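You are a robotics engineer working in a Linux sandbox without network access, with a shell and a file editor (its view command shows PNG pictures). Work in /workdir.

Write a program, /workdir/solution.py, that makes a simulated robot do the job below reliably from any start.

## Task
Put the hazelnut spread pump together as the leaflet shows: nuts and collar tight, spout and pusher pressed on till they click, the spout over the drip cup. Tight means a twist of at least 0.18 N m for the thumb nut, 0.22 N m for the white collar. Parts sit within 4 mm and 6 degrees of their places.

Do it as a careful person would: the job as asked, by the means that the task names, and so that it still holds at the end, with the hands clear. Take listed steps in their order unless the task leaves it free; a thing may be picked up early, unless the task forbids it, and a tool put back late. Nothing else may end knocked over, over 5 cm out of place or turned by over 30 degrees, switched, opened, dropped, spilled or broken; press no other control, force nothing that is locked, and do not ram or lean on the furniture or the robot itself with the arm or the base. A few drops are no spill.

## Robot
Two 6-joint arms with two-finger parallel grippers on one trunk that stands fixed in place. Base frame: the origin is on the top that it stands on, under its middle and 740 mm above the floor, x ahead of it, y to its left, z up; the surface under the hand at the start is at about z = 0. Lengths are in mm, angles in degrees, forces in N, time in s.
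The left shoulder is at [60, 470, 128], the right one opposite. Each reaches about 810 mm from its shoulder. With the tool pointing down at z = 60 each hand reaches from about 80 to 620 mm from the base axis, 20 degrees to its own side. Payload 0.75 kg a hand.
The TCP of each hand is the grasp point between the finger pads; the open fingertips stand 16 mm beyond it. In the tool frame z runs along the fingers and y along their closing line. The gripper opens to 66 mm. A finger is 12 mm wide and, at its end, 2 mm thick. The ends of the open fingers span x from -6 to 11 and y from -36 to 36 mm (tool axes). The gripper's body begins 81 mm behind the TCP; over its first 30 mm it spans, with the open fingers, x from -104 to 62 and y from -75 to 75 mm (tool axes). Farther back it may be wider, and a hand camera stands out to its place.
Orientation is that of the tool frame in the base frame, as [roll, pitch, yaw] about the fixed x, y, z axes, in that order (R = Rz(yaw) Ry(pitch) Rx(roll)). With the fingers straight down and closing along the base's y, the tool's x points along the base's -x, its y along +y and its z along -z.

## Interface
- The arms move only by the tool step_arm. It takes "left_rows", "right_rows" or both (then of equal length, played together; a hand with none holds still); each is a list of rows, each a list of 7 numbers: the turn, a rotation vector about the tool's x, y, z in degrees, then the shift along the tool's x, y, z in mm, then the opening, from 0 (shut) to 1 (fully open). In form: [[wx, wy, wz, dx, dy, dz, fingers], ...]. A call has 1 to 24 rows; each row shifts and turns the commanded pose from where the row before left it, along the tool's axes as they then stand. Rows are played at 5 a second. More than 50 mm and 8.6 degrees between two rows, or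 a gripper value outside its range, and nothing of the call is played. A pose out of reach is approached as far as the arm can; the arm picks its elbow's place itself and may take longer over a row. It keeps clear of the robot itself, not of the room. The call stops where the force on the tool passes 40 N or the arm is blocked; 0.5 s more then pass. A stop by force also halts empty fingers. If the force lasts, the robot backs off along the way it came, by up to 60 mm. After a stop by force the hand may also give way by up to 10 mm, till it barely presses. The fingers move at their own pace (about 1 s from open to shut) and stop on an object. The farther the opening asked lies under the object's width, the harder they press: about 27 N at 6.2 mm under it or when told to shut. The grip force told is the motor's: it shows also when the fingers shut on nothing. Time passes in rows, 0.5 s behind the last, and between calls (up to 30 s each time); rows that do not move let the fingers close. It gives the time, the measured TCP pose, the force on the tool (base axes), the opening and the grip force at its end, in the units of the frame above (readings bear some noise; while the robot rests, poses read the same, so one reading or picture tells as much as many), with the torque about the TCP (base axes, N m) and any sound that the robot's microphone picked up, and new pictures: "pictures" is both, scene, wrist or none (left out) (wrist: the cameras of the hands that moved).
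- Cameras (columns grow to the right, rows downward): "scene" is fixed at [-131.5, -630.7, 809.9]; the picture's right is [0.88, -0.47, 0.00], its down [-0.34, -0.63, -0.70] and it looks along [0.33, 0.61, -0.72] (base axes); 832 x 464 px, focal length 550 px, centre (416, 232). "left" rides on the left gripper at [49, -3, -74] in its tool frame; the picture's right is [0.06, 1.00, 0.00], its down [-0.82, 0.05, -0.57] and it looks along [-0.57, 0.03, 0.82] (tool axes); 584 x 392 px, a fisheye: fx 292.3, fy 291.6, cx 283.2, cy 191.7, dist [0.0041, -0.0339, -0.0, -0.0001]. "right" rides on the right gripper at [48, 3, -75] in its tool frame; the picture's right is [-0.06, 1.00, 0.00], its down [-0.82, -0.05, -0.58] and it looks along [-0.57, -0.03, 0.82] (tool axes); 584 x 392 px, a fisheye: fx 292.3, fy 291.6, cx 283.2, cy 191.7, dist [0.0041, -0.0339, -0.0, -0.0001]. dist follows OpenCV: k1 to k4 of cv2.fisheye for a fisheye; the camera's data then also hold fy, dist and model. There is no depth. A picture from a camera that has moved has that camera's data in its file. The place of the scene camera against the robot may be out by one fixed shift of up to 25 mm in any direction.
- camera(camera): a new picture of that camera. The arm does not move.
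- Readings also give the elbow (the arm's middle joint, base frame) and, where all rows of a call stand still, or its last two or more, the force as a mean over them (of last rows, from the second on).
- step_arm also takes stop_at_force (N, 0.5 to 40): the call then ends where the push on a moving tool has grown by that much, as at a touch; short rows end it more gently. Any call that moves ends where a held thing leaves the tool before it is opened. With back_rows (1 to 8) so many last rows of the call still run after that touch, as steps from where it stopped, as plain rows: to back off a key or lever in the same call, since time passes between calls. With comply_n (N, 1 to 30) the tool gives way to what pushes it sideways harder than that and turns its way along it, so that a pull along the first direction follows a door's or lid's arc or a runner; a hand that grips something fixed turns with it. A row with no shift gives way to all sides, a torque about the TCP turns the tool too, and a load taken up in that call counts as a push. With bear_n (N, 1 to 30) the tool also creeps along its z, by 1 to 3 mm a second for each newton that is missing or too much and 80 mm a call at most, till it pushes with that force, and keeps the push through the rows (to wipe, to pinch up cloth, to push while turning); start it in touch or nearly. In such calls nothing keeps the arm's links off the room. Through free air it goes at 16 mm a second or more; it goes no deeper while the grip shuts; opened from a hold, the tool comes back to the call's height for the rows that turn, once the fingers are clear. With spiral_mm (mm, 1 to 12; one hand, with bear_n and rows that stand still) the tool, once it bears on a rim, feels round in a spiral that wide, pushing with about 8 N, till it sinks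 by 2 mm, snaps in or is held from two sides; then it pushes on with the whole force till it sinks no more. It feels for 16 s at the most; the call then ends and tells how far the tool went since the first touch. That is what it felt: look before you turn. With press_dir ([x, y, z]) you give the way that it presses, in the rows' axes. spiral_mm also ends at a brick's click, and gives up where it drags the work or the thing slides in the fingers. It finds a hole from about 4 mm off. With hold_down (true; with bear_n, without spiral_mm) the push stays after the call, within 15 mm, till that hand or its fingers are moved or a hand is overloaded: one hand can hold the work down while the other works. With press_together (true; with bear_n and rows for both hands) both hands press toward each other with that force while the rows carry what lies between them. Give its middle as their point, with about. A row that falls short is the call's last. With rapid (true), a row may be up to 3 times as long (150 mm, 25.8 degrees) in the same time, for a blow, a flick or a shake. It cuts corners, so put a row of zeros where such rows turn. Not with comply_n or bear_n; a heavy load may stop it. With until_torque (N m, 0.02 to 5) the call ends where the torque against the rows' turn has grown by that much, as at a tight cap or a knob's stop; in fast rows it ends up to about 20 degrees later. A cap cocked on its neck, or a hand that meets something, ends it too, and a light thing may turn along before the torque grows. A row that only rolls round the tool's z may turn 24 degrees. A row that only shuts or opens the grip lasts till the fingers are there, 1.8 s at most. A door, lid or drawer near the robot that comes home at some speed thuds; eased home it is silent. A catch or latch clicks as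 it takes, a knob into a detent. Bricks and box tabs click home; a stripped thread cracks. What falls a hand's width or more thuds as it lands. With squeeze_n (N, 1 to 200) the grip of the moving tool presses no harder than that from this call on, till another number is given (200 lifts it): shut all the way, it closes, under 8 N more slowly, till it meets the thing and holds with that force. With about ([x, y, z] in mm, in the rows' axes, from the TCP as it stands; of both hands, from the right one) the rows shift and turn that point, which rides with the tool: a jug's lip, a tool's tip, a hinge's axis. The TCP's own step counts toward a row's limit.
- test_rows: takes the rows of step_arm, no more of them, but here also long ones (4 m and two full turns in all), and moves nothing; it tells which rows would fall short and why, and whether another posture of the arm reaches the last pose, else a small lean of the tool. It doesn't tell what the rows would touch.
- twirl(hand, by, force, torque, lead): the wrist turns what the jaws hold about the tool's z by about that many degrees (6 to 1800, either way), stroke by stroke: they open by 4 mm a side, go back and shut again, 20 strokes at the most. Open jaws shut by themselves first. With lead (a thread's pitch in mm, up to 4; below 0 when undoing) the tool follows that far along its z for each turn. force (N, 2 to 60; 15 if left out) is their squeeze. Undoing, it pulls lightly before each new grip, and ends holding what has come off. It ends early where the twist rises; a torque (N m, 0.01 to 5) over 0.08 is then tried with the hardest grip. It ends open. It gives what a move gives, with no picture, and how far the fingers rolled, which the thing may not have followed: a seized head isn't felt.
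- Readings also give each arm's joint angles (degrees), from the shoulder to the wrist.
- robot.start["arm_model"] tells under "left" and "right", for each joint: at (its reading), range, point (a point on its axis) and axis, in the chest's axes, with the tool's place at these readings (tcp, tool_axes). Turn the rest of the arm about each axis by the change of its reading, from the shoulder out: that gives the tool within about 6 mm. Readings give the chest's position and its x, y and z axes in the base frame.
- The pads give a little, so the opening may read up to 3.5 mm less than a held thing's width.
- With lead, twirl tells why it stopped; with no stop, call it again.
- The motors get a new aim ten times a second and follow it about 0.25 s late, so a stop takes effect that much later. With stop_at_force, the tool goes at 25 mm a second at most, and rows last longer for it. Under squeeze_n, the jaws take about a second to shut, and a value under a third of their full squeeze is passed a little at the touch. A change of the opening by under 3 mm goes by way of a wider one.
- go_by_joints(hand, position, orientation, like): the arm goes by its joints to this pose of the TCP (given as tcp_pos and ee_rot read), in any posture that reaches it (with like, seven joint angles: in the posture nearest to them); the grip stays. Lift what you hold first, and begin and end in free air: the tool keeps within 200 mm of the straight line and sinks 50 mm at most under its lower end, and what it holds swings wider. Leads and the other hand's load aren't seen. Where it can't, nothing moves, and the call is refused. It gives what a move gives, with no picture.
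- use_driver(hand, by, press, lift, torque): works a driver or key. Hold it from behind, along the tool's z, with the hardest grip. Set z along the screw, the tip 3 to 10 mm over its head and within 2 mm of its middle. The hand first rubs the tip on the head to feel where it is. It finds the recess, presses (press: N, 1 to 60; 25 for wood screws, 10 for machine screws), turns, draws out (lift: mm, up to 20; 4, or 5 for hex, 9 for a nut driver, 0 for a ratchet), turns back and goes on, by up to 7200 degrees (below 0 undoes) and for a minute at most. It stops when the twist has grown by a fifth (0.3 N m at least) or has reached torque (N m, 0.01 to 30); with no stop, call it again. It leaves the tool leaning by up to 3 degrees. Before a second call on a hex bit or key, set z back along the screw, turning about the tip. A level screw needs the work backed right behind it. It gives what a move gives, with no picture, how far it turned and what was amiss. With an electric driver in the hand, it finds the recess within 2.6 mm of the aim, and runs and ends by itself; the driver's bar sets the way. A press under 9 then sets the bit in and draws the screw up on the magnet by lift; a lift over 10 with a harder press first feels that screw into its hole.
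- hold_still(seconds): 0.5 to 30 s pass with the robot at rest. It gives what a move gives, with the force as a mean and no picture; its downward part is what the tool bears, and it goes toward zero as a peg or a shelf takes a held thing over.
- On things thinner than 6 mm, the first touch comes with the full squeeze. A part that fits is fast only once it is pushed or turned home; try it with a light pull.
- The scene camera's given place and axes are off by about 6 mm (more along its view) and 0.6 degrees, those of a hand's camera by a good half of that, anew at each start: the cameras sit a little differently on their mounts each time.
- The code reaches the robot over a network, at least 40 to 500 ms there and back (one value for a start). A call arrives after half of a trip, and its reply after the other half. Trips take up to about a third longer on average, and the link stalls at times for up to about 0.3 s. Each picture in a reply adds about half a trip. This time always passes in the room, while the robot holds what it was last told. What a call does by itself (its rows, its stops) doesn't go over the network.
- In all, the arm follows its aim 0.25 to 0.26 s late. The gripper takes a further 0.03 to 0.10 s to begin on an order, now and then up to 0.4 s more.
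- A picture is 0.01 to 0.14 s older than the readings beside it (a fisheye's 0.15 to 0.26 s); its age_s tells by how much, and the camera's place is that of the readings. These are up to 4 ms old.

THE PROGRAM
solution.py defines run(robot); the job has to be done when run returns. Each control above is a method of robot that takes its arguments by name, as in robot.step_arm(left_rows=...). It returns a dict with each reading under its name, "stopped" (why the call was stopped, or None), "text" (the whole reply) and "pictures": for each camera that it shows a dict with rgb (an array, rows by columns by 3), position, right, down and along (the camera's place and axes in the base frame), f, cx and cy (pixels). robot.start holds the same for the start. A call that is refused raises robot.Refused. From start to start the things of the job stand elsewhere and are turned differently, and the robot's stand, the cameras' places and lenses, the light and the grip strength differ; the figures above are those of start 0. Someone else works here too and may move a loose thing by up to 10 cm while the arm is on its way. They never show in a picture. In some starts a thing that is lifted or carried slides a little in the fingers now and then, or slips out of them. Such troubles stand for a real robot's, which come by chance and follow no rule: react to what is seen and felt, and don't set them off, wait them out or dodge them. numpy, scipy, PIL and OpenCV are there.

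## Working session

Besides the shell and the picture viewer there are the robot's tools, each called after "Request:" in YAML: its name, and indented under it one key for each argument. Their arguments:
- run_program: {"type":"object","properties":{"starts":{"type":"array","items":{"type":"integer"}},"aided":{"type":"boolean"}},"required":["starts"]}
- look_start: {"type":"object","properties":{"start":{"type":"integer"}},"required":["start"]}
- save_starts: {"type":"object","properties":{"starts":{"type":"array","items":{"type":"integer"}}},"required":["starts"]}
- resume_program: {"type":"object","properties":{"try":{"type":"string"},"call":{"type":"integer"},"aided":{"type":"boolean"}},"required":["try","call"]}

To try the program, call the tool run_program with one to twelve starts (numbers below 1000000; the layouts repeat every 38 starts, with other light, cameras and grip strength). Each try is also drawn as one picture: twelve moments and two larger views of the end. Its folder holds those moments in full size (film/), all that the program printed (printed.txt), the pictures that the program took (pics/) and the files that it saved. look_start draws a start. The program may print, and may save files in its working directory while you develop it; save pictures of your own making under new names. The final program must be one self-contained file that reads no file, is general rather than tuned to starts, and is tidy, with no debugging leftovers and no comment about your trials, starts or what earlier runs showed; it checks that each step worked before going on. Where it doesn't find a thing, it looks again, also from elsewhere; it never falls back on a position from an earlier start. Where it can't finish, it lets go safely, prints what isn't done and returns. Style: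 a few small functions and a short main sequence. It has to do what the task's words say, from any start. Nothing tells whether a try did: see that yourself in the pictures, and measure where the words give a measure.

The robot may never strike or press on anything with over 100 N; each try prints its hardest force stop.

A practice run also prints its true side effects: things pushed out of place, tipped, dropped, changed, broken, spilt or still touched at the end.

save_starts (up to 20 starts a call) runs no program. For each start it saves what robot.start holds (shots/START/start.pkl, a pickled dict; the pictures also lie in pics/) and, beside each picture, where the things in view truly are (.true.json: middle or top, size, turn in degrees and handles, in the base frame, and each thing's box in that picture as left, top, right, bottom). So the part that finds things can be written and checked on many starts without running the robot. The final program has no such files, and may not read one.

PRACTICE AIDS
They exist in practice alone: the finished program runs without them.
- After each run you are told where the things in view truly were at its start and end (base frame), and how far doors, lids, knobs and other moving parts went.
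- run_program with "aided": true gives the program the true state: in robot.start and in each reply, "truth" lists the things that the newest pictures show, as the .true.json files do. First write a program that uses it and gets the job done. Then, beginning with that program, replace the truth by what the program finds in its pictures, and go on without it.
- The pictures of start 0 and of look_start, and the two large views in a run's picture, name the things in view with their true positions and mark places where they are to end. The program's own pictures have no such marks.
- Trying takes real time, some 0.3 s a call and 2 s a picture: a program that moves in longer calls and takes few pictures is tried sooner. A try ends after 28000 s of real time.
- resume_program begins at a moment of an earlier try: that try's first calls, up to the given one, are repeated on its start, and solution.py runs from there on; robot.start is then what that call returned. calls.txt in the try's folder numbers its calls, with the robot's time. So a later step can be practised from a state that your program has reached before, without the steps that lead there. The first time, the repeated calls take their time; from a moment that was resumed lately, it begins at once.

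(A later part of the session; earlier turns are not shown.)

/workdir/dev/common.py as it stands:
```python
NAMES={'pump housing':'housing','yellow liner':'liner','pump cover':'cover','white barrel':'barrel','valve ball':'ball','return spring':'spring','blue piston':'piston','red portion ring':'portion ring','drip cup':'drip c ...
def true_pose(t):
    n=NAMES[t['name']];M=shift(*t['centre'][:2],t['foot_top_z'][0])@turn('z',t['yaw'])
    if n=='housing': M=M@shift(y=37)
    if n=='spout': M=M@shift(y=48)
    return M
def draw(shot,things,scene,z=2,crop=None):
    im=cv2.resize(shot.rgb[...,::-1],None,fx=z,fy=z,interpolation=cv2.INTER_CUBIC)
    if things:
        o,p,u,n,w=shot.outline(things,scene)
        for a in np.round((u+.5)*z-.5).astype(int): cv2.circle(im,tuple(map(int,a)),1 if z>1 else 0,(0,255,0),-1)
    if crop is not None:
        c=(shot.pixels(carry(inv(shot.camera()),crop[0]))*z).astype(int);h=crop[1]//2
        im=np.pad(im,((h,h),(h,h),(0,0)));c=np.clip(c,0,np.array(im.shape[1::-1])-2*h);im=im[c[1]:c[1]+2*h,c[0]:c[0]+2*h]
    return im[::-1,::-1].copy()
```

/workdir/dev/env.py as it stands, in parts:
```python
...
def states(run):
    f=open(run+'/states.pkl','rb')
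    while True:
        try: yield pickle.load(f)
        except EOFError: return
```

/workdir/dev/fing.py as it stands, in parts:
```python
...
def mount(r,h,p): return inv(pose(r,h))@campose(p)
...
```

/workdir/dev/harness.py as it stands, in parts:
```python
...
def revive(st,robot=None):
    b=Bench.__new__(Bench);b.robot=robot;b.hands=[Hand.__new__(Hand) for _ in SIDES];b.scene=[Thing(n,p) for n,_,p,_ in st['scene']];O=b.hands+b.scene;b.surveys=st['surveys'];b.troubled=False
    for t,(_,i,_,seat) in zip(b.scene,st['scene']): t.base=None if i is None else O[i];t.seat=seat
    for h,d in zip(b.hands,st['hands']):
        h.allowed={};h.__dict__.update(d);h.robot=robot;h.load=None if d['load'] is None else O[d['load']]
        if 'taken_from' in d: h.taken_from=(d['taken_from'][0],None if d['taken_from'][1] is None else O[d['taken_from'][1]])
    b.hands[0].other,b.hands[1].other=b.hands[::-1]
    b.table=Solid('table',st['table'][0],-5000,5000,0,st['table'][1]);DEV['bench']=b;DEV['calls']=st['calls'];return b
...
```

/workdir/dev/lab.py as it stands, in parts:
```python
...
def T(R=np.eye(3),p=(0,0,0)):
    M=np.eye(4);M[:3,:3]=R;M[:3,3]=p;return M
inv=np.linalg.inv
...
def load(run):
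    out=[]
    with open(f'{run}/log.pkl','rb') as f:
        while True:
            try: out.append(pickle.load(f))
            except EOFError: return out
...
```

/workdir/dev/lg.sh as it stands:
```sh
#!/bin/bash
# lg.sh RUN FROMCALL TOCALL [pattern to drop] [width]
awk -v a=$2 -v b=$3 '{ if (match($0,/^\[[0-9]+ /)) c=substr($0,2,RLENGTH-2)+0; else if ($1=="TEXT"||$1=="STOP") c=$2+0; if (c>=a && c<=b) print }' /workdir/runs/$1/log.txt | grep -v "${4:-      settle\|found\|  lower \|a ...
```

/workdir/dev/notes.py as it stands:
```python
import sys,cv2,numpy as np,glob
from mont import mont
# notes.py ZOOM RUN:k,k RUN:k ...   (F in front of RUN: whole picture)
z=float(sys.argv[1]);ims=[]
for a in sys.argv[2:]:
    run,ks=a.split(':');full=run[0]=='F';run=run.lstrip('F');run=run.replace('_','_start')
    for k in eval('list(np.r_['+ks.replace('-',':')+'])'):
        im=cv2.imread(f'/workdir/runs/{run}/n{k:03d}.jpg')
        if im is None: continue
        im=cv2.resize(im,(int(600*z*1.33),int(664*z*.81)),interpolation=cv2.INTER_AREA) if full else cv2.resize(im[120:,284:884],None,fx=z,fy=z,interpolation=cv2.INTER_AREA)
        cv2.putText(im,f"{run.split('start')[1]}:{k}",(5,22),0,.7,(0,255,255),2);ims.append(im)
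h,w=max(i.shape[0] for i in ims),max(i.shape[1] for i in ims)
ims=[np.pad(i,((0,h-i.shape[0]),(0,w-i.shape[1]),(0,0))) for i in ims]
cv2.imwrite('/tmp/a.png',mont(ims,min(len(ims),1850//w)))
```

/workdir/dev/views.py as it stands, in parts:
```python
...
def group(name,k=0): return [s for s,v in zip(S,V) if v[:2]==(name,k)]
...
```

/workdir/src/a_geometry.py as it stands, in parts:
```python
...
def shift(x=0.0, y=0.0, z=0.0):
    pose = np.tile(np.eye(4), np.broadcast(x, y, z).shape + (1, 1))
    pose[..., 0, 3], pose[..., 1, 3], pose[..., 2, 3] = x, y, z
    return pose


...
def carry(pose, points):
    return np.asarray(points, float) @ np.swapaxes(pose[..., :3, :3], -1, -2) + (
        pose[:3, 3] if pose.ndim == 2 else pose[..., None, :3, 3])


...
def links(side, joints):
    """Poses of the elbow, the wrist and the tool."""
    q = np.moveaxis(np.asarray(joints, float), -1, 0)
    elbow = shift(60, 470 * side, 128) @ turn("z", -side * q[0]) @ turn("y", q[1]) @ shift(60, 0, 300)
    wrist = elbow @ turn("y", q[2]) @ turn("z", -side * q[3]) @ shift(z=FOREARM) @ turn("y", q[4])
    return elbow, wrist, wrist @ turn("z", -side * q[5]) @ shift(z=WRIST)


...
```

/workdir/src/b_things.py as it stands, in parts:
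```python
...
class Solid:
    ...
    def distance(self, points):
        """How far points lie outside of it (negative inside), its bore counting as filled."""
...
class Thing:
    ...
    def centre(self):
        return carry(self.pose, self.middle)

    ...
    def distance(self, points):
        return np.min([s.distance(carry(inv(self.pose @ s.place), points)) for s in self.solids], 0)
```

```bash
cd /workdir/dev; ./lg.sh 035_start162 200 750 "      settle\|found\|  lower \|allow a\|stops so\|settled\|pump" 170 | head -70
```

```text
[208 398] <30> on table 0.57 [1.7 1.5 0.1] | mine-true [5.3 -1.1 0.1] t0.0/0
[212 404] <31> on table 0.48 [-0.7 -0. 0.8] | mine-true [4.6 -1.2 0.9] t0.0/0
[215 409] <32> load [0.48, 0.53, 0.53] 26.8 kept [0. 0.1 -0. 0. 0.1 0.] | mine-true [3.5 -1.4 0.1] t0.5/1
[219 416] <33> load [0.48, 0.54, 0.55] 26.5 kept [0. 0.1 -0.1 0. 0. 0.] | mine [67.2 0. 181.1] t2.1 true [68.1 0.5 181.] t2 y-94 [172.0, 189.0]
[219 416] <34> over 0.58 [0. 0. -0. -0.1 0. 0.1] | mine [67.3 0.1 181.] t2.1 true [68.1 0.5 181.] t2 y-94 [172.0, 189.0]
[237 444] <35> load [0.17, 0.55, 0.55] 25.9 SLIP [-0.4 8.6 0.6 0.7 -0.3 -1.6] | mine [71.2 -0.8 128.3] t8.2 true [73. 0.2 127.] t7 y-101 [117.0, 138.0]
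[241 449] strokes left -30 30 27.0 (([45.2, 41.9, 46.8, 0.6, 65.8, 3.4]), 577.5)
[252 469] stroke 0 25.93 False False 0.06 [0.2 0.2 -4.7] 27.5 | mine [72.2 -0.3 127.] t0.3 true [72. -0.7 127.] t0 y-129 [119.0, 135.0]
[257 478] stroke 1 52.05 False False 0.07 [-0.8 0.3 -3.1] 27.6 | mine [72. 0. 126.9] t0.1 true [72. -0.7 127.] t0 y-164 [119.0, 135.0]
[262 486] stroke 2 51.89 False False 0.06 [-1. -1.9 2.7] 27.9 | mine [72. 0. 126.8] t0.1 true [72. -0.7 127.] t0 y156 [119.0, 135.0]
[266 492] stroke 3 51.9 False False 0.02 [-0.9 -1.4 1.2] 28.5 | mine [72. 0. 126.6] t0.1 true [72. -0.7 127.] t0 y113 [119.0, 135.0]
[276 508] stroke 4 51.93 False False 0.09 [-1.1 -1.4 2.9] 28.1 | mine [72.2 -0. 126.7] t0.4 true [72. -0.7 126.] t0 y50 [118.0, 134.0]
[280 514] stroke 5 51.9 False False 0.01 [-0.9 -1.9 2.2] 27.8 | mine [72. 0. 126.4] t0.2 true [72. -0.7 126.] t0 y14 [118.0, 134.0]
[284 522] stroke 6 51.9 False False 0.05 [-1.1 -1.1 2.5] 27.7 | mine [72. 0. 126.2] t0.2 true [72. -0.7 126.] t0 y-23 [118.0, 134.0]
[288 528] stroke 7 51.9 False False 0.05 [-1.1 -1.5 3.5] 28.3 | mine [72. 0. 126.1] t0.2 true [72. -0.7 126.] t0 y-68 [118.0, 134.0]
[294 537] stroke 8 51.9 False False 0.04 [-1.4 -0.8 2.5] 27.3 | mine [72.2 -0. 126.2] t0.3 true [72. -0.7 126.] t0 y-129 [118.0, 134.0]
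[301 548] stroke 9 51.85 False False 0.05 [-0.3 -0.4 -4.7] 27.8 | mine [72. 0. 125.8] t0.2 true [72. -0.7 126.] t0 y-166 [118.0, 134.0]
[306 557] stroke 10 51.91 False False 0.1 [-0.7 -0.6 -0.5] 27.8 | mine [72. 0. 125.6] t0.2 true [72. -0.7 126.] t0 y159 [118.0, 134.0]
[310 564] stroke 11 51.9 False False 0.1 [-1.1 -0.3 -0.3] 27.9 | mine [72. 0. 125.5] t0.2 true [72. -0.7 126.] t0 y124 [118.0, 134.0]
[317 575] stroke 12 51.93 False False 0.08 [-0.3 -0.1 -0.8] 27.9 | mine [72.1 0.1 125.5] t0.3 true [72. -0.7 126.] t0 y88 [118.0, 134.0]
[321 582] stroke 13 51.9 False False 0.06 [-0.3 0.2 -1.4] 27.6 | mine [72. 0. 125.2] t0.2 true [72. -0.7 125.] t0 y52 [117.0, 133.0]
[325 589] stroke 14 51.9 False False 0.07 [-0.6 -0.5 1.2] 27.9 | mine [72. 0. 125.1] t0.2 true [72. -0.7 125.] t0 y15 [117.0, 133.0]
[329 596] stroke 15 51.9 False False 0.02 [-0.4 -0.1 -0.7] 27.8 | mine [72. 0. 124.9] t0.2 true [72. -0.7 125.] t0 y-20 [117.0, 133.0]
[335 606] stroke 16 51.9 False False 0.11 [-0.8 -0.8 0.2] 27.9 | mine [72.2 0. 125.1] t0.4 true [72. -0.7 125.] t0 y-57 [117.0, 133.0]
[339 613] stroke 17 51.9 False False 0.05 [-1. -0.4 0.5] 27.9 | mine [72. 0. 124.6] t0.2 true [72. -0.7 125.] t0 y-93 [117.0, 133.0]
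[343 619] stroke 18 51.9 False False 0.02 [-1.3 -0. 0.6] 27.7 | mine [72. 0. 124.5] t0.2 true [72. -0.7 125.] t0 y-129 [117.0, 133.0]
[347 627] stroke 19 51.9 False False 0.09 [-1.2 -0. 1.3] 27.7 | mine [72. 0. 124.3] t0.2 true [72. -0.7 125.] t0 y-165 [117.0, 133.0]
[353 637] stroke 20 51.9 False False 0.03 [-0.8 -0.5 0.8] 27.8 | mine [72.2 0.1 124.6] t0.4 true [72. -0.7 125.] t0 y159 [117.0, 133.0]
[359 646] stroke 21 51.85 False False 0.08 [-0.2 -0.7 -2.7] 27.8 | mine [72. 0. 124.] t0.2 true [72. -0.7 125.] t0 y122 [117.0, 133.0]
[365 656] stroke 22 51.8 False False 0.06 [-0.4 0.5 -3.1] 27.8 | mine [72. 0. 123.9] t0.2 true [72. -0.7 125.] t0 y87 [117.0, 133.0]
[369 662] stroke 23 51.9 False False 0.08 [-0.6 0.6 -1.3] 27.7 | mine [72. 0. 123.8] t0.2 true [72. -0.7 124.] t0 y52 [116.0, 132.0]
[376 674] stroke 24 52.03 False False 0.07 [-0.6 -0.2 -2.2] 27.6 | mine [71.9 0. 124.] t0.4 true [72. -0.7 124.] t0 y16 [116.0, 132.0]
[380 680] stroke 25 51.9 False False 0.07 [-0.9 0.5 -2.3] 27.9 | mine [72. 0. 123.5] t0.2 true [72. -0.7 124.] t0 y-20 [116.0, 132.0]
[384 688] stroke 26 51.9 False False 0.11 [-0.8 0. -1.] 27.6 | mine [72. 0. 123.3] t0.2 true [72. -0.7 124.] t0 y-56 [116.0, 132.0]
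[389 696] stroke 27 51.88 False False 0.03 [-0.6 -0.1 -2.2] 27.6 | mine [72. 0. 123.2] t0.2 true [72. -0.7 124.] t0 y-92 [116.0, 132.0]
[396 707] stroke 28 51.99 False False 0.07 [-0.9 0.2 -0.3] 27.6 | mine [72. 0.1 123.8] t0.4 true [72. -0.7 124.] t0 y-127 [116.0, 132.0]
[401 716] stroke 29 51.86 False False 0.0 [-0.6 0.2 -0.1] 27.8 | mine [72. 0. 122.9] t0.2 true [72. -0.7 124.] t0 y-164 [116.0, 132.0]
[405 723] stroke 30 51.9 False False 0.05 [-0.3 0.2 0.5] 27.8 | mine [72. 0. 122.7] t0.2 true [72. -0.7 124.] t0 y160 [116.0, 132.0]
[409 730] stroke 31 51.9 False False 0.07 [-0.8 0.4 0.3] 27.9 | mine [72. 0. 122.6] t0.2 true [72. -0.7 124.] t0 y124 [116.0, 132.0]
[415 740] stroke 32 51.9 False False 0.07 [-1.3 0.1 -0.] 27.7 | mine [71.8 0.1 123.] t0.5 true [72. -0.7 124.] t0 y88 [116.0, 132.0]
[419 747] stroke 33 51.9 False False 0.09 [-1.2 0.7 -0.2] 27.8 | mine [72. 0. 122.3] t0.2 true [72. -0.7 123.] t0 y53 [115.0, 131.0]
[423 754] stroke 34 51.9 False False 0.03 [-1.1 0.7 -0.4] 27.7 | mine [72. 0. 122.2] t0.2 true [72. -0.7 123.] t0 y17 [115.0, 131.0]
[427 760] stroke 35 51.9 False False 0.05 [-1.1 0.6 1.3] 27.6 | mine [72. 0. 122.] t0.2 true [72. -0.7 123.] t0 y-20 [115.0, 131.0]
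[433 770] stroke 36 51.9 False False 0.07 [-1.2 1. -1.1] 27.6 | mine [71.9 0. 122.6] t0.5 true [72. -0.7 123.] t0 y-55 [115.0, 131.0]
[438 778] stroke 37 51.83 False False 0.05 [-1. -0.6 1.9] 27.9 | mine [72. 0. 121.7] t0.2 true [72. -0.7 123.] t0 y-93 [115.0, 131.0]
[443 787] stroke 38 51.9 False False 0.07 [-0.9 -0.9 2.3] 27.8 | mine [72. 0. 121.6] t0.2 true [72. -0.7 123.] t0 y-129 [115.0, 131.0]
[448 795] stroke 39 52.03 False False 0.09 [-0.5 -1. 0.3] 27.8 | mine [72. 0. 121.4] t0.2 true [72. -0.7 123.] t0 y-164 [115.0, 131.0]
[454 805] stroke 40 51.9 False False 0.06 [-0.4 -0.3 -0.8] 27.6 | mine [71.7 -0. 122.2] t0.6 true [72. -0.7 123.] t0 y160 [115.0, 131.0]
[462 819] stroke 41 51.85 False False 0.1 [-0.5 0.1 0.6] 28.0 | mine [72. 0. 121.2] t0.2 true [72. -0.7 123.] t0 y124 [115.0, 131.0]
[466 827] stroke 42 51.9 False True 0.02 [-0.3 -0.4 0.6] 28.0 | mine [72. 0. 121.] t0.2 true [72. -0.7 123.] t0 y87 [115.0, 131.0]
[481 848] tighten [0.0, -0.08, -0.04, -0.1, -0.11, -0.1, -0.04, 0.0, -0.13] 26.2 [-10.3, 9.1, -0.5] | mine [72. 0. 121.] t0.2 true [72. -0.7 122.] t0 y56 [114.0, 130.0]
[489 861] stroke 44 51.89 False True 0.04 [-1.6 2.7 -1.6] 27.2 | mine [72. 0.1 121.8] t0.3 true [72. -0.7 122.] t0 y18 [114.0, 130.0]
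[503 880] tighten [0.0, -0.07, -0.13, -0.14, -0.17, -0.07, -0.04, -0.01, -0.05] 26.1 [-9.0, 7.2, -0.7] | mine [72. 0. 121.] t0.1 true [72. -0.7 122.] t0 y-16 [114.0, 130.
[513 898] stroke 46 51.91 False True 0.11 [-0.8 -0.3 0.5] 27.6 | mine [72. 0. 121.] t0.1 true [72. -0.7 122.] t0 y-56 [114.0, 130.0]
[527 917] tighten [0.0, -0.09, -0.07, -0.11, -0.12, -0.11, -0.18, -0.01, -0.05] 26.1 [-5.8, 5.5, 0.6] | mine [72. 0. 121.] t0.1 true [72. -0.7 122.] t0 y-89 [114.0, 130.0
[535 931] stroke 48 51.96 False True 0.03 [-1.2 1.2 -1.3] 27.3 | mine [71.8 -0.1 121.5] t0.5 true [72. -0.7 122.] t0 y-128 [114.0, 130.0]
[549 950] tighten [0.0, -0.06, -0.11, -0.02, -0.15, -0.05, -0.04, -0.07, -0.06] 25.8 [-9.1, 6.3, -0.8] | mine [72. 0. 121.] t0.2 true [72. -0.7 122.] t0 y-160 [114.0, 130
[561 970] stroke 50 51.86 False True 0.08 [-0.8 -1.1 -0.5] 28.0 | mine [72. 0. 121.] t0.2 true [72. -0.7 122.] t0 y160 [114.0, 130.0]
[575 989] tighten [0.0, -0.04, -0.05, 0.01, -0.13, -0.02, -0.05, -0.06, -0.04] 25.9 [-13.4, 10.4, 0.7] | mine [72. 0. 121.] t0.2 true [72. -0.7 122.] t0 y127 [114.0, 130.
[583 1002] stroke 52 51.94 False True 0.09 [-0.8 1.2 -0.9] 27.4 | mine [71.8 -0. 121.2] t0.3 true [72. -0.7 122.] t0 y90 [114.0, 130.0]
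[598 1023] tighten [0.0, -0.05, -0.07, -0.07, -0.12, -0.11, -0.11, -0.03, -0.02] 26.0 [-8.3, 7.1, -0.4] | mine [72. 0. 121.] t0.1 true [72. -0.7 121.] t0 y55 [113.0, 129.
[604 1035] stroke 54 51.86 False True 0.04 [-0.9 0.9 -0.8] 27.7 | mine [72. 0. 121.] t0.1 true [72. -0.7 121.] t0 y16 [113.0, 129.0]
[619 1056] tighten [0.0, -0.04, -0.08, -0.11, -0.14, -0.05, -0.03, -0.01, -0.06] 26.0 [-11.0, 9.0, -0.7] | mine [72. 0. 121.] t0.1 true [72. -0.7 121.] t0 y-16 [113.0, 12
 STOP 630 stopped in row 7 (left hand): the torque grew by the amount asked; the commanded pose is now the measured one
[631 1073] stroke 56 40.67 True True -0.01 [-1.9 2.4 -1.6] 26.9 | mine [71.8 -0.2 120.9] t0.4 true [72. -0.7 121.] t0 y-42 [113.0, 129.0]
[647 1098] tighten [0.0, 0.03, 0.05, -0.03, -0.09, -0.07, -0.03, -0.02, -0.02] 25.9 [-8.9, 7.1, 0.3] | mine [72. 0. 121.] t0.2 true [72. -0.7 121.] t0 y-83 [113.0, 129.0]
 STOP 656 stopped in row 7 (left hand): the torque grew by the amount asked; the commanded pose is now the measured one
[657 1115] stroke 58 40.89 True True 0.12 [0.1 -0.7 -1.5] 27.3 | mine [72. 0. 121.] t0.2 true [72. -0.7 121.] t0 y-113 [113.0, 129.0]
[670 1133] tighten [0.0, 0.19, 0.21, 0.26, 0.23, 0.16, 0.05, -0.12, 0.06] 26.0 [-17.1, 13.4, -0.3] | mine [72. 0. 121.] t0.2 true [72. -0.7 121.] t0 y-124 [113.0, 129.0]
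[680 1147] tighten [0.0, 0.13, 0.34] 26.1 [11.6, -13.5, 11.2] | mine [71.5 -0.3 120.8] t0.4 true [72. -0.7 121.] t0 y-125 [113.0, 129.0]
```

```bash
cd /workdir/dev; python3 notes.py 1 F035_179:121,124; cat ../src/c_camera.py
```

```text
# ---------------------------------------------------------------- pictures

FINGER_OUTLINE = np.array([(-28, 7, -56), (-2.4, -0.1, 15.7), (7.5, -0.1, 15.7), (7.5, 1.3, 15.7),
                           (19.5, 22, -38), (25.5, 25, -44), (25.5, 120, -44)])
FINGER_EDGES = np.array([[(7.5, -0.1, 15.7), (-2.4, -0.1, 15.7)], [(-2.4, -0.1, 15.7), (-17.6, 4.15, -26.7)],
                         [(7.5, 1.28, 15.7), (12.9, 13.6, -11.7)]])


COLOURS = {"table": [(0, 0, 0), (0.02, 0, 0.04), (-0.01, 0, -0.04)], "light": [(0.12, -0.1, 0.03), (0.1, -0.08, -0.005)],
           "dark": [(0.12, -0.08, -0.06), (0.06, -0.02, -0.12)], "yellow": [(0.22, -0.45, -0.02), (0.45, -1.1, 0)],
           "red": [(0.55, -0.08, -0.03), (1, -0.15, -0.06)], "brown": [(0.4, -0.28, -0.04)], "blue": [(-0.2, 0.35, -0.04)]}


def lookup(image, pixels):
    flat = pixels.reshape(-1, 2).astype(np.float32)
    padded = np.resize(flat, (len(flat) // 1000 + 1, 1000, 2))
    values = cv2.remap(image, padded, None, cv2.INTER_LINEAR)
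    return values.reshape(-1, *image.shape[2:])[:len(flat)].reshape(pixels.shape[:-1] + image.shape[2:])


FINE, COARSE = 0.6, 1.5


def slopes(rgb, blur):
    lab = cv2.GaussianBlur(cv2.cvtColor(rgb.astype(np.float32) / 255, cv2.COLOR_RGB2Lab), (0, 0), blur)
    dx, dy = (cv2.Sobel(lab, cv2.CV_32F, i, 1 - i) / 8 for i in (1, 0))
    return np.dstack([(dx * dx).sum(2), (dy * dy).sum(2), 2 * (dx * dy).sum(2)])


def contrast(slope, pixels, normals):
    """How much more the colour changes across an edge than along it."""
    xx, yy, xy = np.moveaxis(lookup(slope, pixels), -1, 0)
    nx, ny = normals[..., 0], normals[..., 1]
    across = np.maximum(xx * nx * nx + yy * ny * ny + xy * nx * ny, 0)
    return np.maximum(np.sqrt(across) - np.sqrt(np.maximum(xx + yy - across, 0)), 0)


def nearest_edges(slope, pixels, normals, spread):
    """The way from each pixel to the likeliest edge along its normal, and that edge's weight."""
    way = np.arange(-3 * spread, 3 * spread + 0.01, 0.5 if spread > 1 else 0.25)
    sharp = contrast(slope, pixels[:, None] + way[:, None] * normals[:, None], normals[:, None])
    merit = sharp / (sharp + 6) * np.exp(-(way / spread) ** 2 / 4)
    merit[:, 1:-1] *= (sharp[:, 1:-1] >= sharp[:, :-2]) & (sharp[:, 1:-1] >= sharp[:, 2:])
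    merit[:, [0, -1]] = 0
    best = merit.argmax(1)
    near = sharp**4 * (abs(way - way[best, None]) < 1.3) + 1e-12
    peak = sharp[np.arange(len(best)), best] * (best > 0)
    return (near * way).sum(1) / near.sum(1), (peak / (peak + 2)) ** 2


class Shot:
    """A hand camera's picture with the arm's state when it was taken."""

    def __init__(self, arm, picture):
        self.arm, self.joints, self.gap, self.rgb = arm, arm.joints(), arm.gap(), picture["rgb"]
        self.focal, self.centre = np.array([picture["f"], picture["fy"]]), np.array([picture["cx"], picture["cy"]])
        self.lens = [*picture["dist"][::-1], 1]
        self.error = np.eye(4)
        self.mask_fingers()

    @functools.lru_cache(16)
    def slopes(self, blur):
        return slopes(self.rgb, blur)

    def camera(self):
        return self.error @ self.arm.tool(self.joints) @ self.arm.mount()

    def pixels(self, points):
        """Where points, given in the camera's frame, show."""
        off = np.hypot(points[..., 0], points[..., 1]) + 1e-9
        angle = np.minimum(np.arctan2(off, points[..., 2]), 1.5)
        return points[..., :2] * (angle * np.polyval(self.lens, angle**2) / off)[..., None] * self.focal + self.centre

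    def rays(self, pixels):
        flat = (pixels - self.centre) / self.focal
        angle = seen = norm(flat, axis=-1, keepdims=True)
        for _ in range(6):
            angle = seen / np.polyval(self.lens, angle**2)
        return np.concatenate([unit(flat) * np.sin(angle), np.cos(angle)], -1)

    def edge_pixels(self, points, tangents):
        """Pixels of edge points, the edges' normals there and the length that each point stands for."""
        pixels = self.pixels(points)
        along = (self.pixels(points + 0.01 * tangents) - pixels) * 100
        return pixels, unit(along)[..., ::-1] * (-1, 1), norm(along, axis=-1)

    def outline(self, things, scene):
        """The points of these things' edges that show: owners, points (camera's frame), pixels, normals, weights."""
        camera = self.camera()
        edges = [thing.edges(camera[:3, 3]) for thing in things]
        owners, edges = np.repeat(np.arange(len(things)), [len(e) for e in edges]), np.vstack(edges)
        points = carry(inv(camera), edges[:, :3])
        pixels, normals, lengths = self.edge_pixels(points, edges[:, 3:] @ camera[:3, :3])
        shows = (lookup(self.clear, pixels) > 0) & (points[:, 2] > 20)
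        for thing in scene:
            shows[shows] = ~thing.hides(camera[:3, 3], edges[shows, :3])
        return owners[shows], points[shows], pixels[shows], normals[shows], np.minimum(lengths[shows] / 3, 2)

    def tints(self):
        """Red and blue against green, and the brightness, as logarithms."""
        red, green, blue = np.log(cv2.GaussianBlur(self.rgb, (0, 0), 0.7) + np.float32(4)).transpose(2, 0, 1)
        return np.dstack([red - green, blue - green, 0.08 * green])

    def colours(self):
        """For each pixel, which of the COLOURS it has, counting from 1; 0 where the fingers hide it."""
        usual = np.float32([t for tints in COLOURS.values() for t in tints])
        numbers = np.repeat(np.arange(len(COLOURS)) + 1, [len(tints) for tints in COLOURS.values()])
        likeness = (self.tints() - self.arm.table_tint) @ usual.T - (usual**2).sum(1) / 2
        return (numbers[likeness.argmax(2)] * self.clear).astype(np.uint8)

    def colours_beside(self, things):
        """The colours, 0 also where these things show."""
        camera, pixels = self.camera(), np.dstack(np.indices(self.clear.shape)[::-1])[1::3, 1::3]
        ends, free = carry(camera, 2000 * self.rays(pixels.reshape(-1, 2))), np.ones(pixels.shape[:2], np.uint8)
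        for thing in things:
            free.flat[thing.hides(camera[:3, 3], ends)] = 0
        return self.colours * cv2.resize(cv2.erode(free, None), self.clear.shape[::-1], interpolation=cv2.INTER_NEAREST)

    def mask_fingers(self):
        rows, columns = np.indices(self.rgb.shape[:2])
        hidden = (np.hypot(columns - self.centre[0], rows - self.centre[1]) > 1.04 * self.focal[0]).astype(np.uint8)
        for side in (1, -1):
            corners = (FINGER_OUTLINE + (0, self.gap / 2, 0)) * (1, side, 1)
            outline = self.pixels(carry(inv(self.arm.mount()), np.vstack(np.linspace(corners[:-1], corners[1:], 12, axis=1))))
            cv2.fillPoly(hidden, [np.vstack([outline, (outline[-1, 0], 900), (outline[0, 0], 900)]).round().astype(np.int32)], 1)
        hidden[[0, -1]] = hidden[:, [0, -1]] = 1
        self.clear = 1 - cv2.dilate(hidden, np.ones((5, 5)))


def sight_camera(arm, shots):
    """Finds the camera's place on the gripper from the edges of the fingers."""
    shot, ends = shots[0], FINGER_EDGES + (0, np.median([s.gap for s in shots]) / 2, 0)
    ends = np.vstack([ends, ends * (1, -1, 1)])
    counts = (8, 30, 30) * 2
    points = np.vstack([a + np.outer(np.linspace(0.1, 0.9, n), b - a) for (a, b), n in zip(ends, counts)])
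    tangents = np.repeat(ends[:, 1] - ends[:, 0], counts, 0)
    usual = np.median([s.rgb for s in shots], 0)
    fine, coarse = slopes(usual, FINE), slopes(usual, 2)
    view = inv(arm.sighted)
    normals = shot.edge_pixels(carry(view, points), tangents @ view[:3, :3].T)[1]
    tries = np.array(grid([0], [0], [0], *[np.arange(-15, 15.1, 1.25)] * 3)).T
    merit = contrast(coarse, shot.pixels(carry(view @ as_pose(tries), points)), normals)
    steps = tries[np.sqrt(merit).sum(1).argmax()]
    for spread in (3, 2, 1, 1):
        def place(x):
            return shot.pixels(carry(view @ as_pose(x), points))
        way, weight = nearest_edges(fine, place(steps), normals, spread)
        edges = place(steps) + way[:, None] * normals
        steps = least_squares(lambda x: np.r_[((place(x) - edges) * normals).sum(1) * weight, 2 * x[:3]],
                              steps, loss="cauchy", f_scale=0.4 * spread).x
    arm.sighted = inv(as_pose(steps)) @ arm.sighted
    for shot in shots:
        shot.mask_fingers()


def table_tint(shots):
    """The commonest tint of what lies between the arms."""
    tints = []
    for shot in shots:
        pixels = shot.pixels(carry(inv(shot.camera()), np.c_[(*grid(range(50, 500, 15), range(-450, 451, 15), [0]),)]))
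        tints.append(lookup(shot.tints(), pixels)[lookup(shot.clear, pixels) > 0])
    return np.median(np.vstack(tints), 0)


ERROR_SPREAD = np.tile([1, 0.5, 0.5, 2.5, 2.5, 2.5, 5, 5, 1, 0.3, 0.3, 0.3], len(SIDES))


def shared_features(shots):
    """Pairs of pictures and the rays, in their cameras' frames, to spots that both show."""
    sift, found, pairs = cv2.SIFT_create(contrastThreshold=0.02), [], []
    for shot in shots:
        mask = cv2.erode(shot.clear, np.ones((11, 11)))
        spots, looks = sift.detectAndCompute(cv2.cvtColor(shot.rgb, cv2.COLOR_RGB2GRAY), mask)
        found.append((shot.rays(np.array([s.pt for s in spots]).reshape(-1, 2) - 0.25), looks))
    for (i, (rays_i, looks_i)), (j, (rays_j, looks_j)) in itertools.combinations(enumerate(found), 2):
        if min(len(rays_i), len(rays_j)) > 1:
            pairs += [(i, j, rays_i[a.queryIdx], rays_j[a.trainIdx])
                      for a, b in cv2.BFMatcher().knnMatch(looks_i, looks_j, 2) if a.distance < 0.7 * b.distance]
    return [np.array(column) for column in zip(*pairs)]


def cameras_with(errors, arms, shots):
    for arm, own in zip(arms, errors.reshape(2, -1)):
        arm.errors = own
    return np.array([shot.camera() for shot in shots])


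def calibrate(arms, shots):
    """Finds the errors of the arms' readings: with them, the rays to each shared spot meet."""
    first, second, rays_a, rays_b = shared_features(shots)

    def misses(errors):
        cameras = cameras_with(errors, arms, shots)
        a, b = (np.einsum("nij,nj->ni", cameras[k, :3, :3], rays) for k, rays in ((first, rays_a), (second, rays_b)))
        base = cameras[second, :3, 3] - cameras[first, :3, 3]
        a_side, b_side = np.cross(a, base), np.cross(b, base)
        return 290 * (a_side * b).sum(1) / np.sqrt((a_side**2 + b_side**2).sum(1) + 1)

    errors, prior = np.zeros(24), np.diag(ERROR_SPREAD ** -2.0) * 10
    for spread in np.repeat([16, 8, 4, 2, 1.2], 3):
        miss = misses(errors)
        slope = np.array([misses(errors + e) - miss for e in np.eye(24) * 0.01]) * 100
        weighted = slope / (1 + (miss / spread) ** 2) ** 2 / spread**2
        errors = errors - np.linalg.solve(weighted @ slope.T + prior, weighted @ miss + prior @ errors)
    cameras_with(errors, arms, shots)
```

View /tmp/a.png

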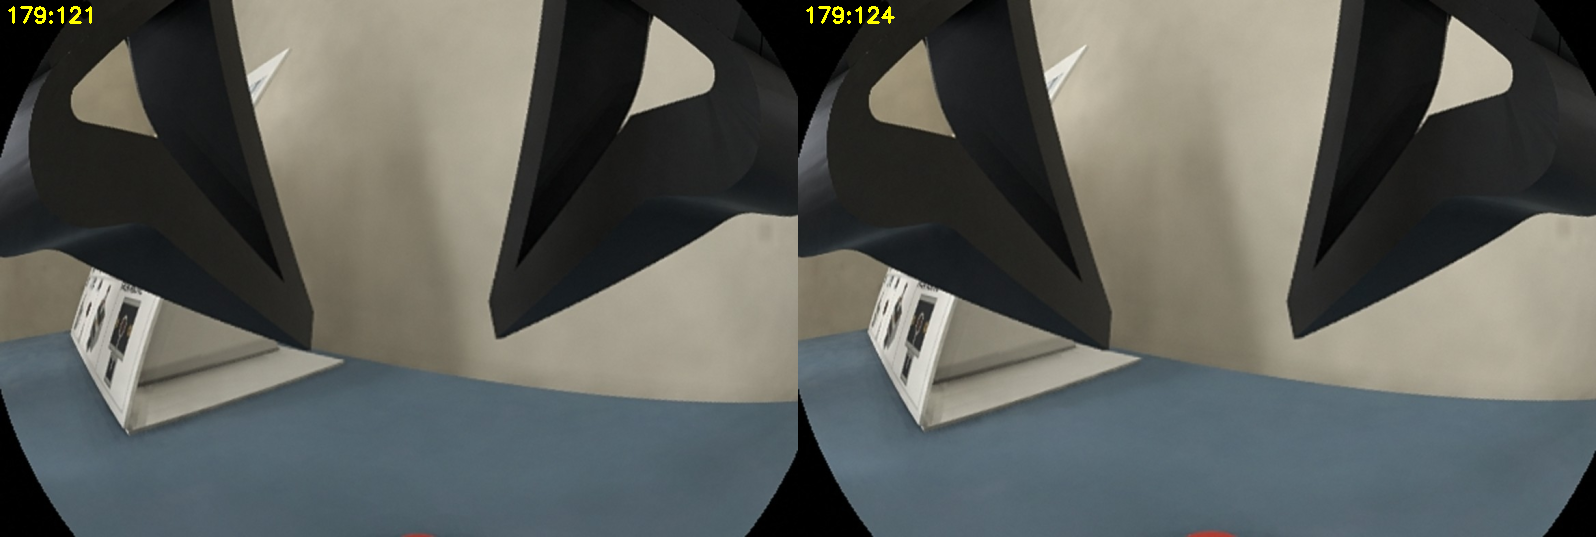

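```bash
cd /workdir/dev; cat > t_inview.py <<'E'
exec(open('/workdir/dev/harness.py').read())
def note(*a,**k): pass
rows=[]
for run in sorted(glob.glob('/workdir/runs/03[135]_start*')):
    f=open(run+'/states.pkl','rb');L=open(run+'/log.txt').read();prev=None
    while True:
        try: st=pickle.load(f)
        except EOFError: break
        if st['tag'].strip()=='on table' and prev!='on table':
            q=st['joints'];h=st['hands'][st['hand']=='right'];T=shift(*h['errors'][6:9])@links(h['side'],q+h['errors'][:6])[2];lean=np.degrees(np.arcsin(-T[2,0]))
            if lean>28 or lean<-28:
                b=revive(st);H=b.hands[st['hand']=='right'];p=min([t for t in b.scene if t.name in GRIPS],key=lambda t:t.distance(carry(T,[GRIP_POINT[:3,3]])-(0,0,45))[0])
                c=carry(inv(T@H.mount()),p.centre());m=re.search(f"<{st['n']}> +on table ([0-9.]+)",L).group(1)
                rows.append((round(np.degrees(np.arctan2(c[1],c[2]))),round(lean),p.name,m,(carry(T,GRIP_POINT[:3,3])-p.centre()).round(),run[-12:]))
        prev=st['tag'].strip()
rows.sort(key=lambda r:r[0])
for r in rows[:22]+rows[-3:]: print(*r)
E
OMP_NUM_THREADS=1 python3 t_inview.py; ./lg.sh 035_start161 700 720; ./lg.sh 035_start179 60 150 "      settle\|found\|allow a\|stops so" 200 | awk 'NR<14 || NR%3==0' | head -40
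```

```text
-52 50 barrel 0.53 [ -7.   2. 133.] 035_start158
-52 50 barrel 0.5 [ -3.  -3. 132.] 035_start158
-51 50 barrel 0.53 [ -4.   2. 134.] /031_start82
-50 42 barrel 0.49 [  1.   2. 130.] 035_start181
-49 50 portion ring 0.0 [11.  9. 82.] 035_start179
-48 50 portion ring 0.0 [10.  9. 82.] 035_start179
-48 50 portion ring 0.0 [11.  8. 80.] 035_start179
-48 50 portion ring 0.0 [ 9.  7. 82.] 035_start179
-48 50 portion ring 0.0 [ 9. 10. 81.] 035_start179
-47 30 spout 0.53 [-39. -23.  84.] /031_start86
-47 30 spout 0.44 [-40. -20.  83.] 035_start162
-47 38 spout 0.54 [ -9. -44.  77.] 035_start179
-46 42 barrel 0.59 [ -2.   4. 127.] 031_start105
-45 47 piston 0.53 [-3. -1. 99.] /031_start77
-44 35 barrel 0.6 [ -4.  -0. 130.] 033_start127
-44 38 barrel 0.55 [ -2.  -0. 107.] 035_start179
-43 38 spout 0.56 [-13. -43.  75.] 031_start103
-43 32 spout 0.55 [ -9. -45.  85.] 033_start114
-43 42 spring 0.58 [-2. -0. 99.] 035_start181
-42 38 barrel 0.53 [ -1.  -1. 108.] 031_start103
-42 60 collar 0.77 [ 1. -5. 72.] /031_start80
-41 51 portion ring 0.66 [ 0. -2. 79.] 031_start103
-8 -29 thumb nut 0.63 [ 3. -2. 55.] 031_start110
-8 -28 thumb nut 0.61 [ 2. -4. 55.] 035_start186
-7 -37 portion ring 0.73 [ 3.  6. 53.] 035_start161
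[700 1113] tighten [0.0, 0.49] 53.1 [-4.1, 4.6, 0.4] | mine [0.4 -0. 134.8] t0.2 true [0.3 1. 135.] t0 y-112 [121.0, 149.0]
[704 1117] <102> pump 0.7 [0.2 0. -0. -0.4 0.4 -0.2] line:0.00 cove:0.78 barr:0.00 coll:0.59 drip:0.70 thum:0.62 thum:0.61 pist:0.59 | mine [0. 0. 38.] t0.1 true [-0.7 1. 37.] t20 y57 [26.0, 48.0]
saved step9.pkl at call 704
[705 1117] ask 125.65 -40.0 0.76 right hand would fall short: row 12 (row 12: the arm would meet the robot's body; short by 68.0 mm and 0.0 degrees; another posture of the arm reaches
[706 1117] ask 124.83 -32.0 0.77 right hand would fall short: row 12 (row 12: the arm would meet the robot's body; short by 72.0 mm and 0.0 degrees; another posture of the arm reaches
[707 1117] ask 124.77 -31.58 -8.83 right hand would fall short: row 12 (row 12: the arm would meet the robot's body; short by 66.0 mm and 0.0 degrees; another posture of the arm reaches
[708 1117] ask 124.74 -31.42 10.36 right hand would fall short: row 12 (row 12: the arm would meet the robot's body; short by 75.0 mm and 0.0 degrees; no clear posture reaches the last 
[709 1117] ask 125.58 -39.44 -8.77 every row is in reach
[709 1117] ferry? 14.77 10.72
[709 1117] == ferry portion ring right [150. -125. 0.] lean -40.0
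[716 1144] <103> on table 0.73 [-0.2 -0.1 -0.1] | mine-true [5.3 -0.6 -0.2] t0.0/0
 TEXT 717 step_arm ["right hand : row 2 (row 2: the arm would meet the robot's body; short by 4.0 mm and 0.0 degrees)"]
[717 1145] TROUBLE the arm comes too near the robot itself
[66 134] <1> pump 0.52 [-0. -0.1 -0.1 -0.4 0.3 -0.2] | mine-true [4.6 0.1 -0.7] t0.1/0
[66 134] <2> pump 0.52 [-0. -0.1 -0.1 -0.4 0.3 -0.2] | mine-true [4.6 0.1 -0.7] t0.1/0
[71 145] <3> on table 0.43 [0.2 2.7 -0.4] | mine-true [3.7 3.6 -0.5] t0.0/0
[74 151] settled 3 0.38 1.21 [0.4 -0.6 0.]
[75 151] <4> on table 0.43 [0.1 0. 0.] | mine-true [3.8 3.6 -0.5] t0.0/0
[75 151] settled 0 0.29 1.21 [0.4 -0.6 0.]
[78 154] <5> load [0.36, 0.51, 0.44] 1.8 SLIP [1.5 -0.4 -0.2 -0. -0.8 0.1] | mine-true [4.6 2.6 -0.] t1.5/4
[83 165] <6> load [0.36, 0.49, 0.56] 1.8 SLIP [1.5 1.9 0.3 0.5 -0.3 -0.2] | mine [2.4 -102. 58.2] t0.8 true [2. -102. 52.] t2 y0 [42.0, 62.0]
[83 165] <7> over 0.57 [-0. -0. 0.1 0.1 0.5 0.7] | mine [2.1 -102.5 57.4] t0.8 true [2. -102. 52.] t2 y0 [42.0, 62.0]
[86 170] settled 3 0.35 0.59 [0.2 -0.2 -0.1]
[86 170] lower 7.59 push 1.05 [0.4 0.] [0.2 -0.2 -0.1] [0.1 -0. 0.1 0.1 0.2 -0.] | mine [-0.1 -101.6 23.5] t0.4 true [0. -101. 18.] t1 y0 [8.0, 28.0]
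[87 172] lower 5.7 push 2.87 [0.5 0.1] [0.2 -0.3 -0.1] [0. -0.1 0.1 0.1 0.1 0.] | mine [-0.2 -101.5 21.6] t0.5 true [0. -101. 17.] t1 y0 [7.0, 26.0]
[88 173] lower 5.11 push 5.82 [0.2 0.3] [0.2 -0.3 -0.1] [0.1 -0.4 0.1 -0. 0.4 0.2] | mine [-0.4 -101.7 21.] t0.5 true [0. -101. 16.] t0 y0 [7.0, 25.0]
[90 181] lower 4.85 push 10.55 [0.1 -1.6] [0.2 -0.7 0.] [0.1 -0.3 0.1 0.1 0.1 -0.] | mine [1.5 -101.8 20.7] t0.8 true [1. -101. 16.] t0 y0 [7.0, 25.0]
[97 190] lower 6.08 push 1.29 [-0.5 -0.1] [-0.2 -0.4 0.1] [0.1 0.1 0.3 -0.2 -0.2 0.4] | mine [-1.5 -102.5 22.] t0.5 true [-2. -102. 17.] t1 y0 [8.0, 27.0]
[100 200] lower 5.25 push 2.15 [0.2 -1.9] [-0.3 -0.8 0.4] [0. 0. 0.1 0.1 -0.1 -0.1] | mine [0.3 -101.8 21.1] t0.9 true [0. -101. 16.] t0 y0 [7.0, 25.0]
[113 217] settled 9 0.47 -0.04 [-0.2 -0.2 0.]
[114 218] feel -1.5 4 [-0.1 0.2 -0.]
[128 242] settled 9 0.92 -0.18 [-0.5 0. -0.]
[129 244] feel 3 4 [-0.4 0.6 -0.]
[140 264] settled 6 0.41 0.28 [-0.5 -0. -0.1]
[142 267] lower 5.82 push 3.97 [0.4 -1.1] [-0.1 -0.3 0.2] [0. -0.1 0.1 0.2 0.1 -0.2] | mine [1. -101.6 21.7] t0.4 true [0. -101. 17.] t2 y0 [7.0, 28.0]
[145 276] TROUBLE the drip cup does not go in
```

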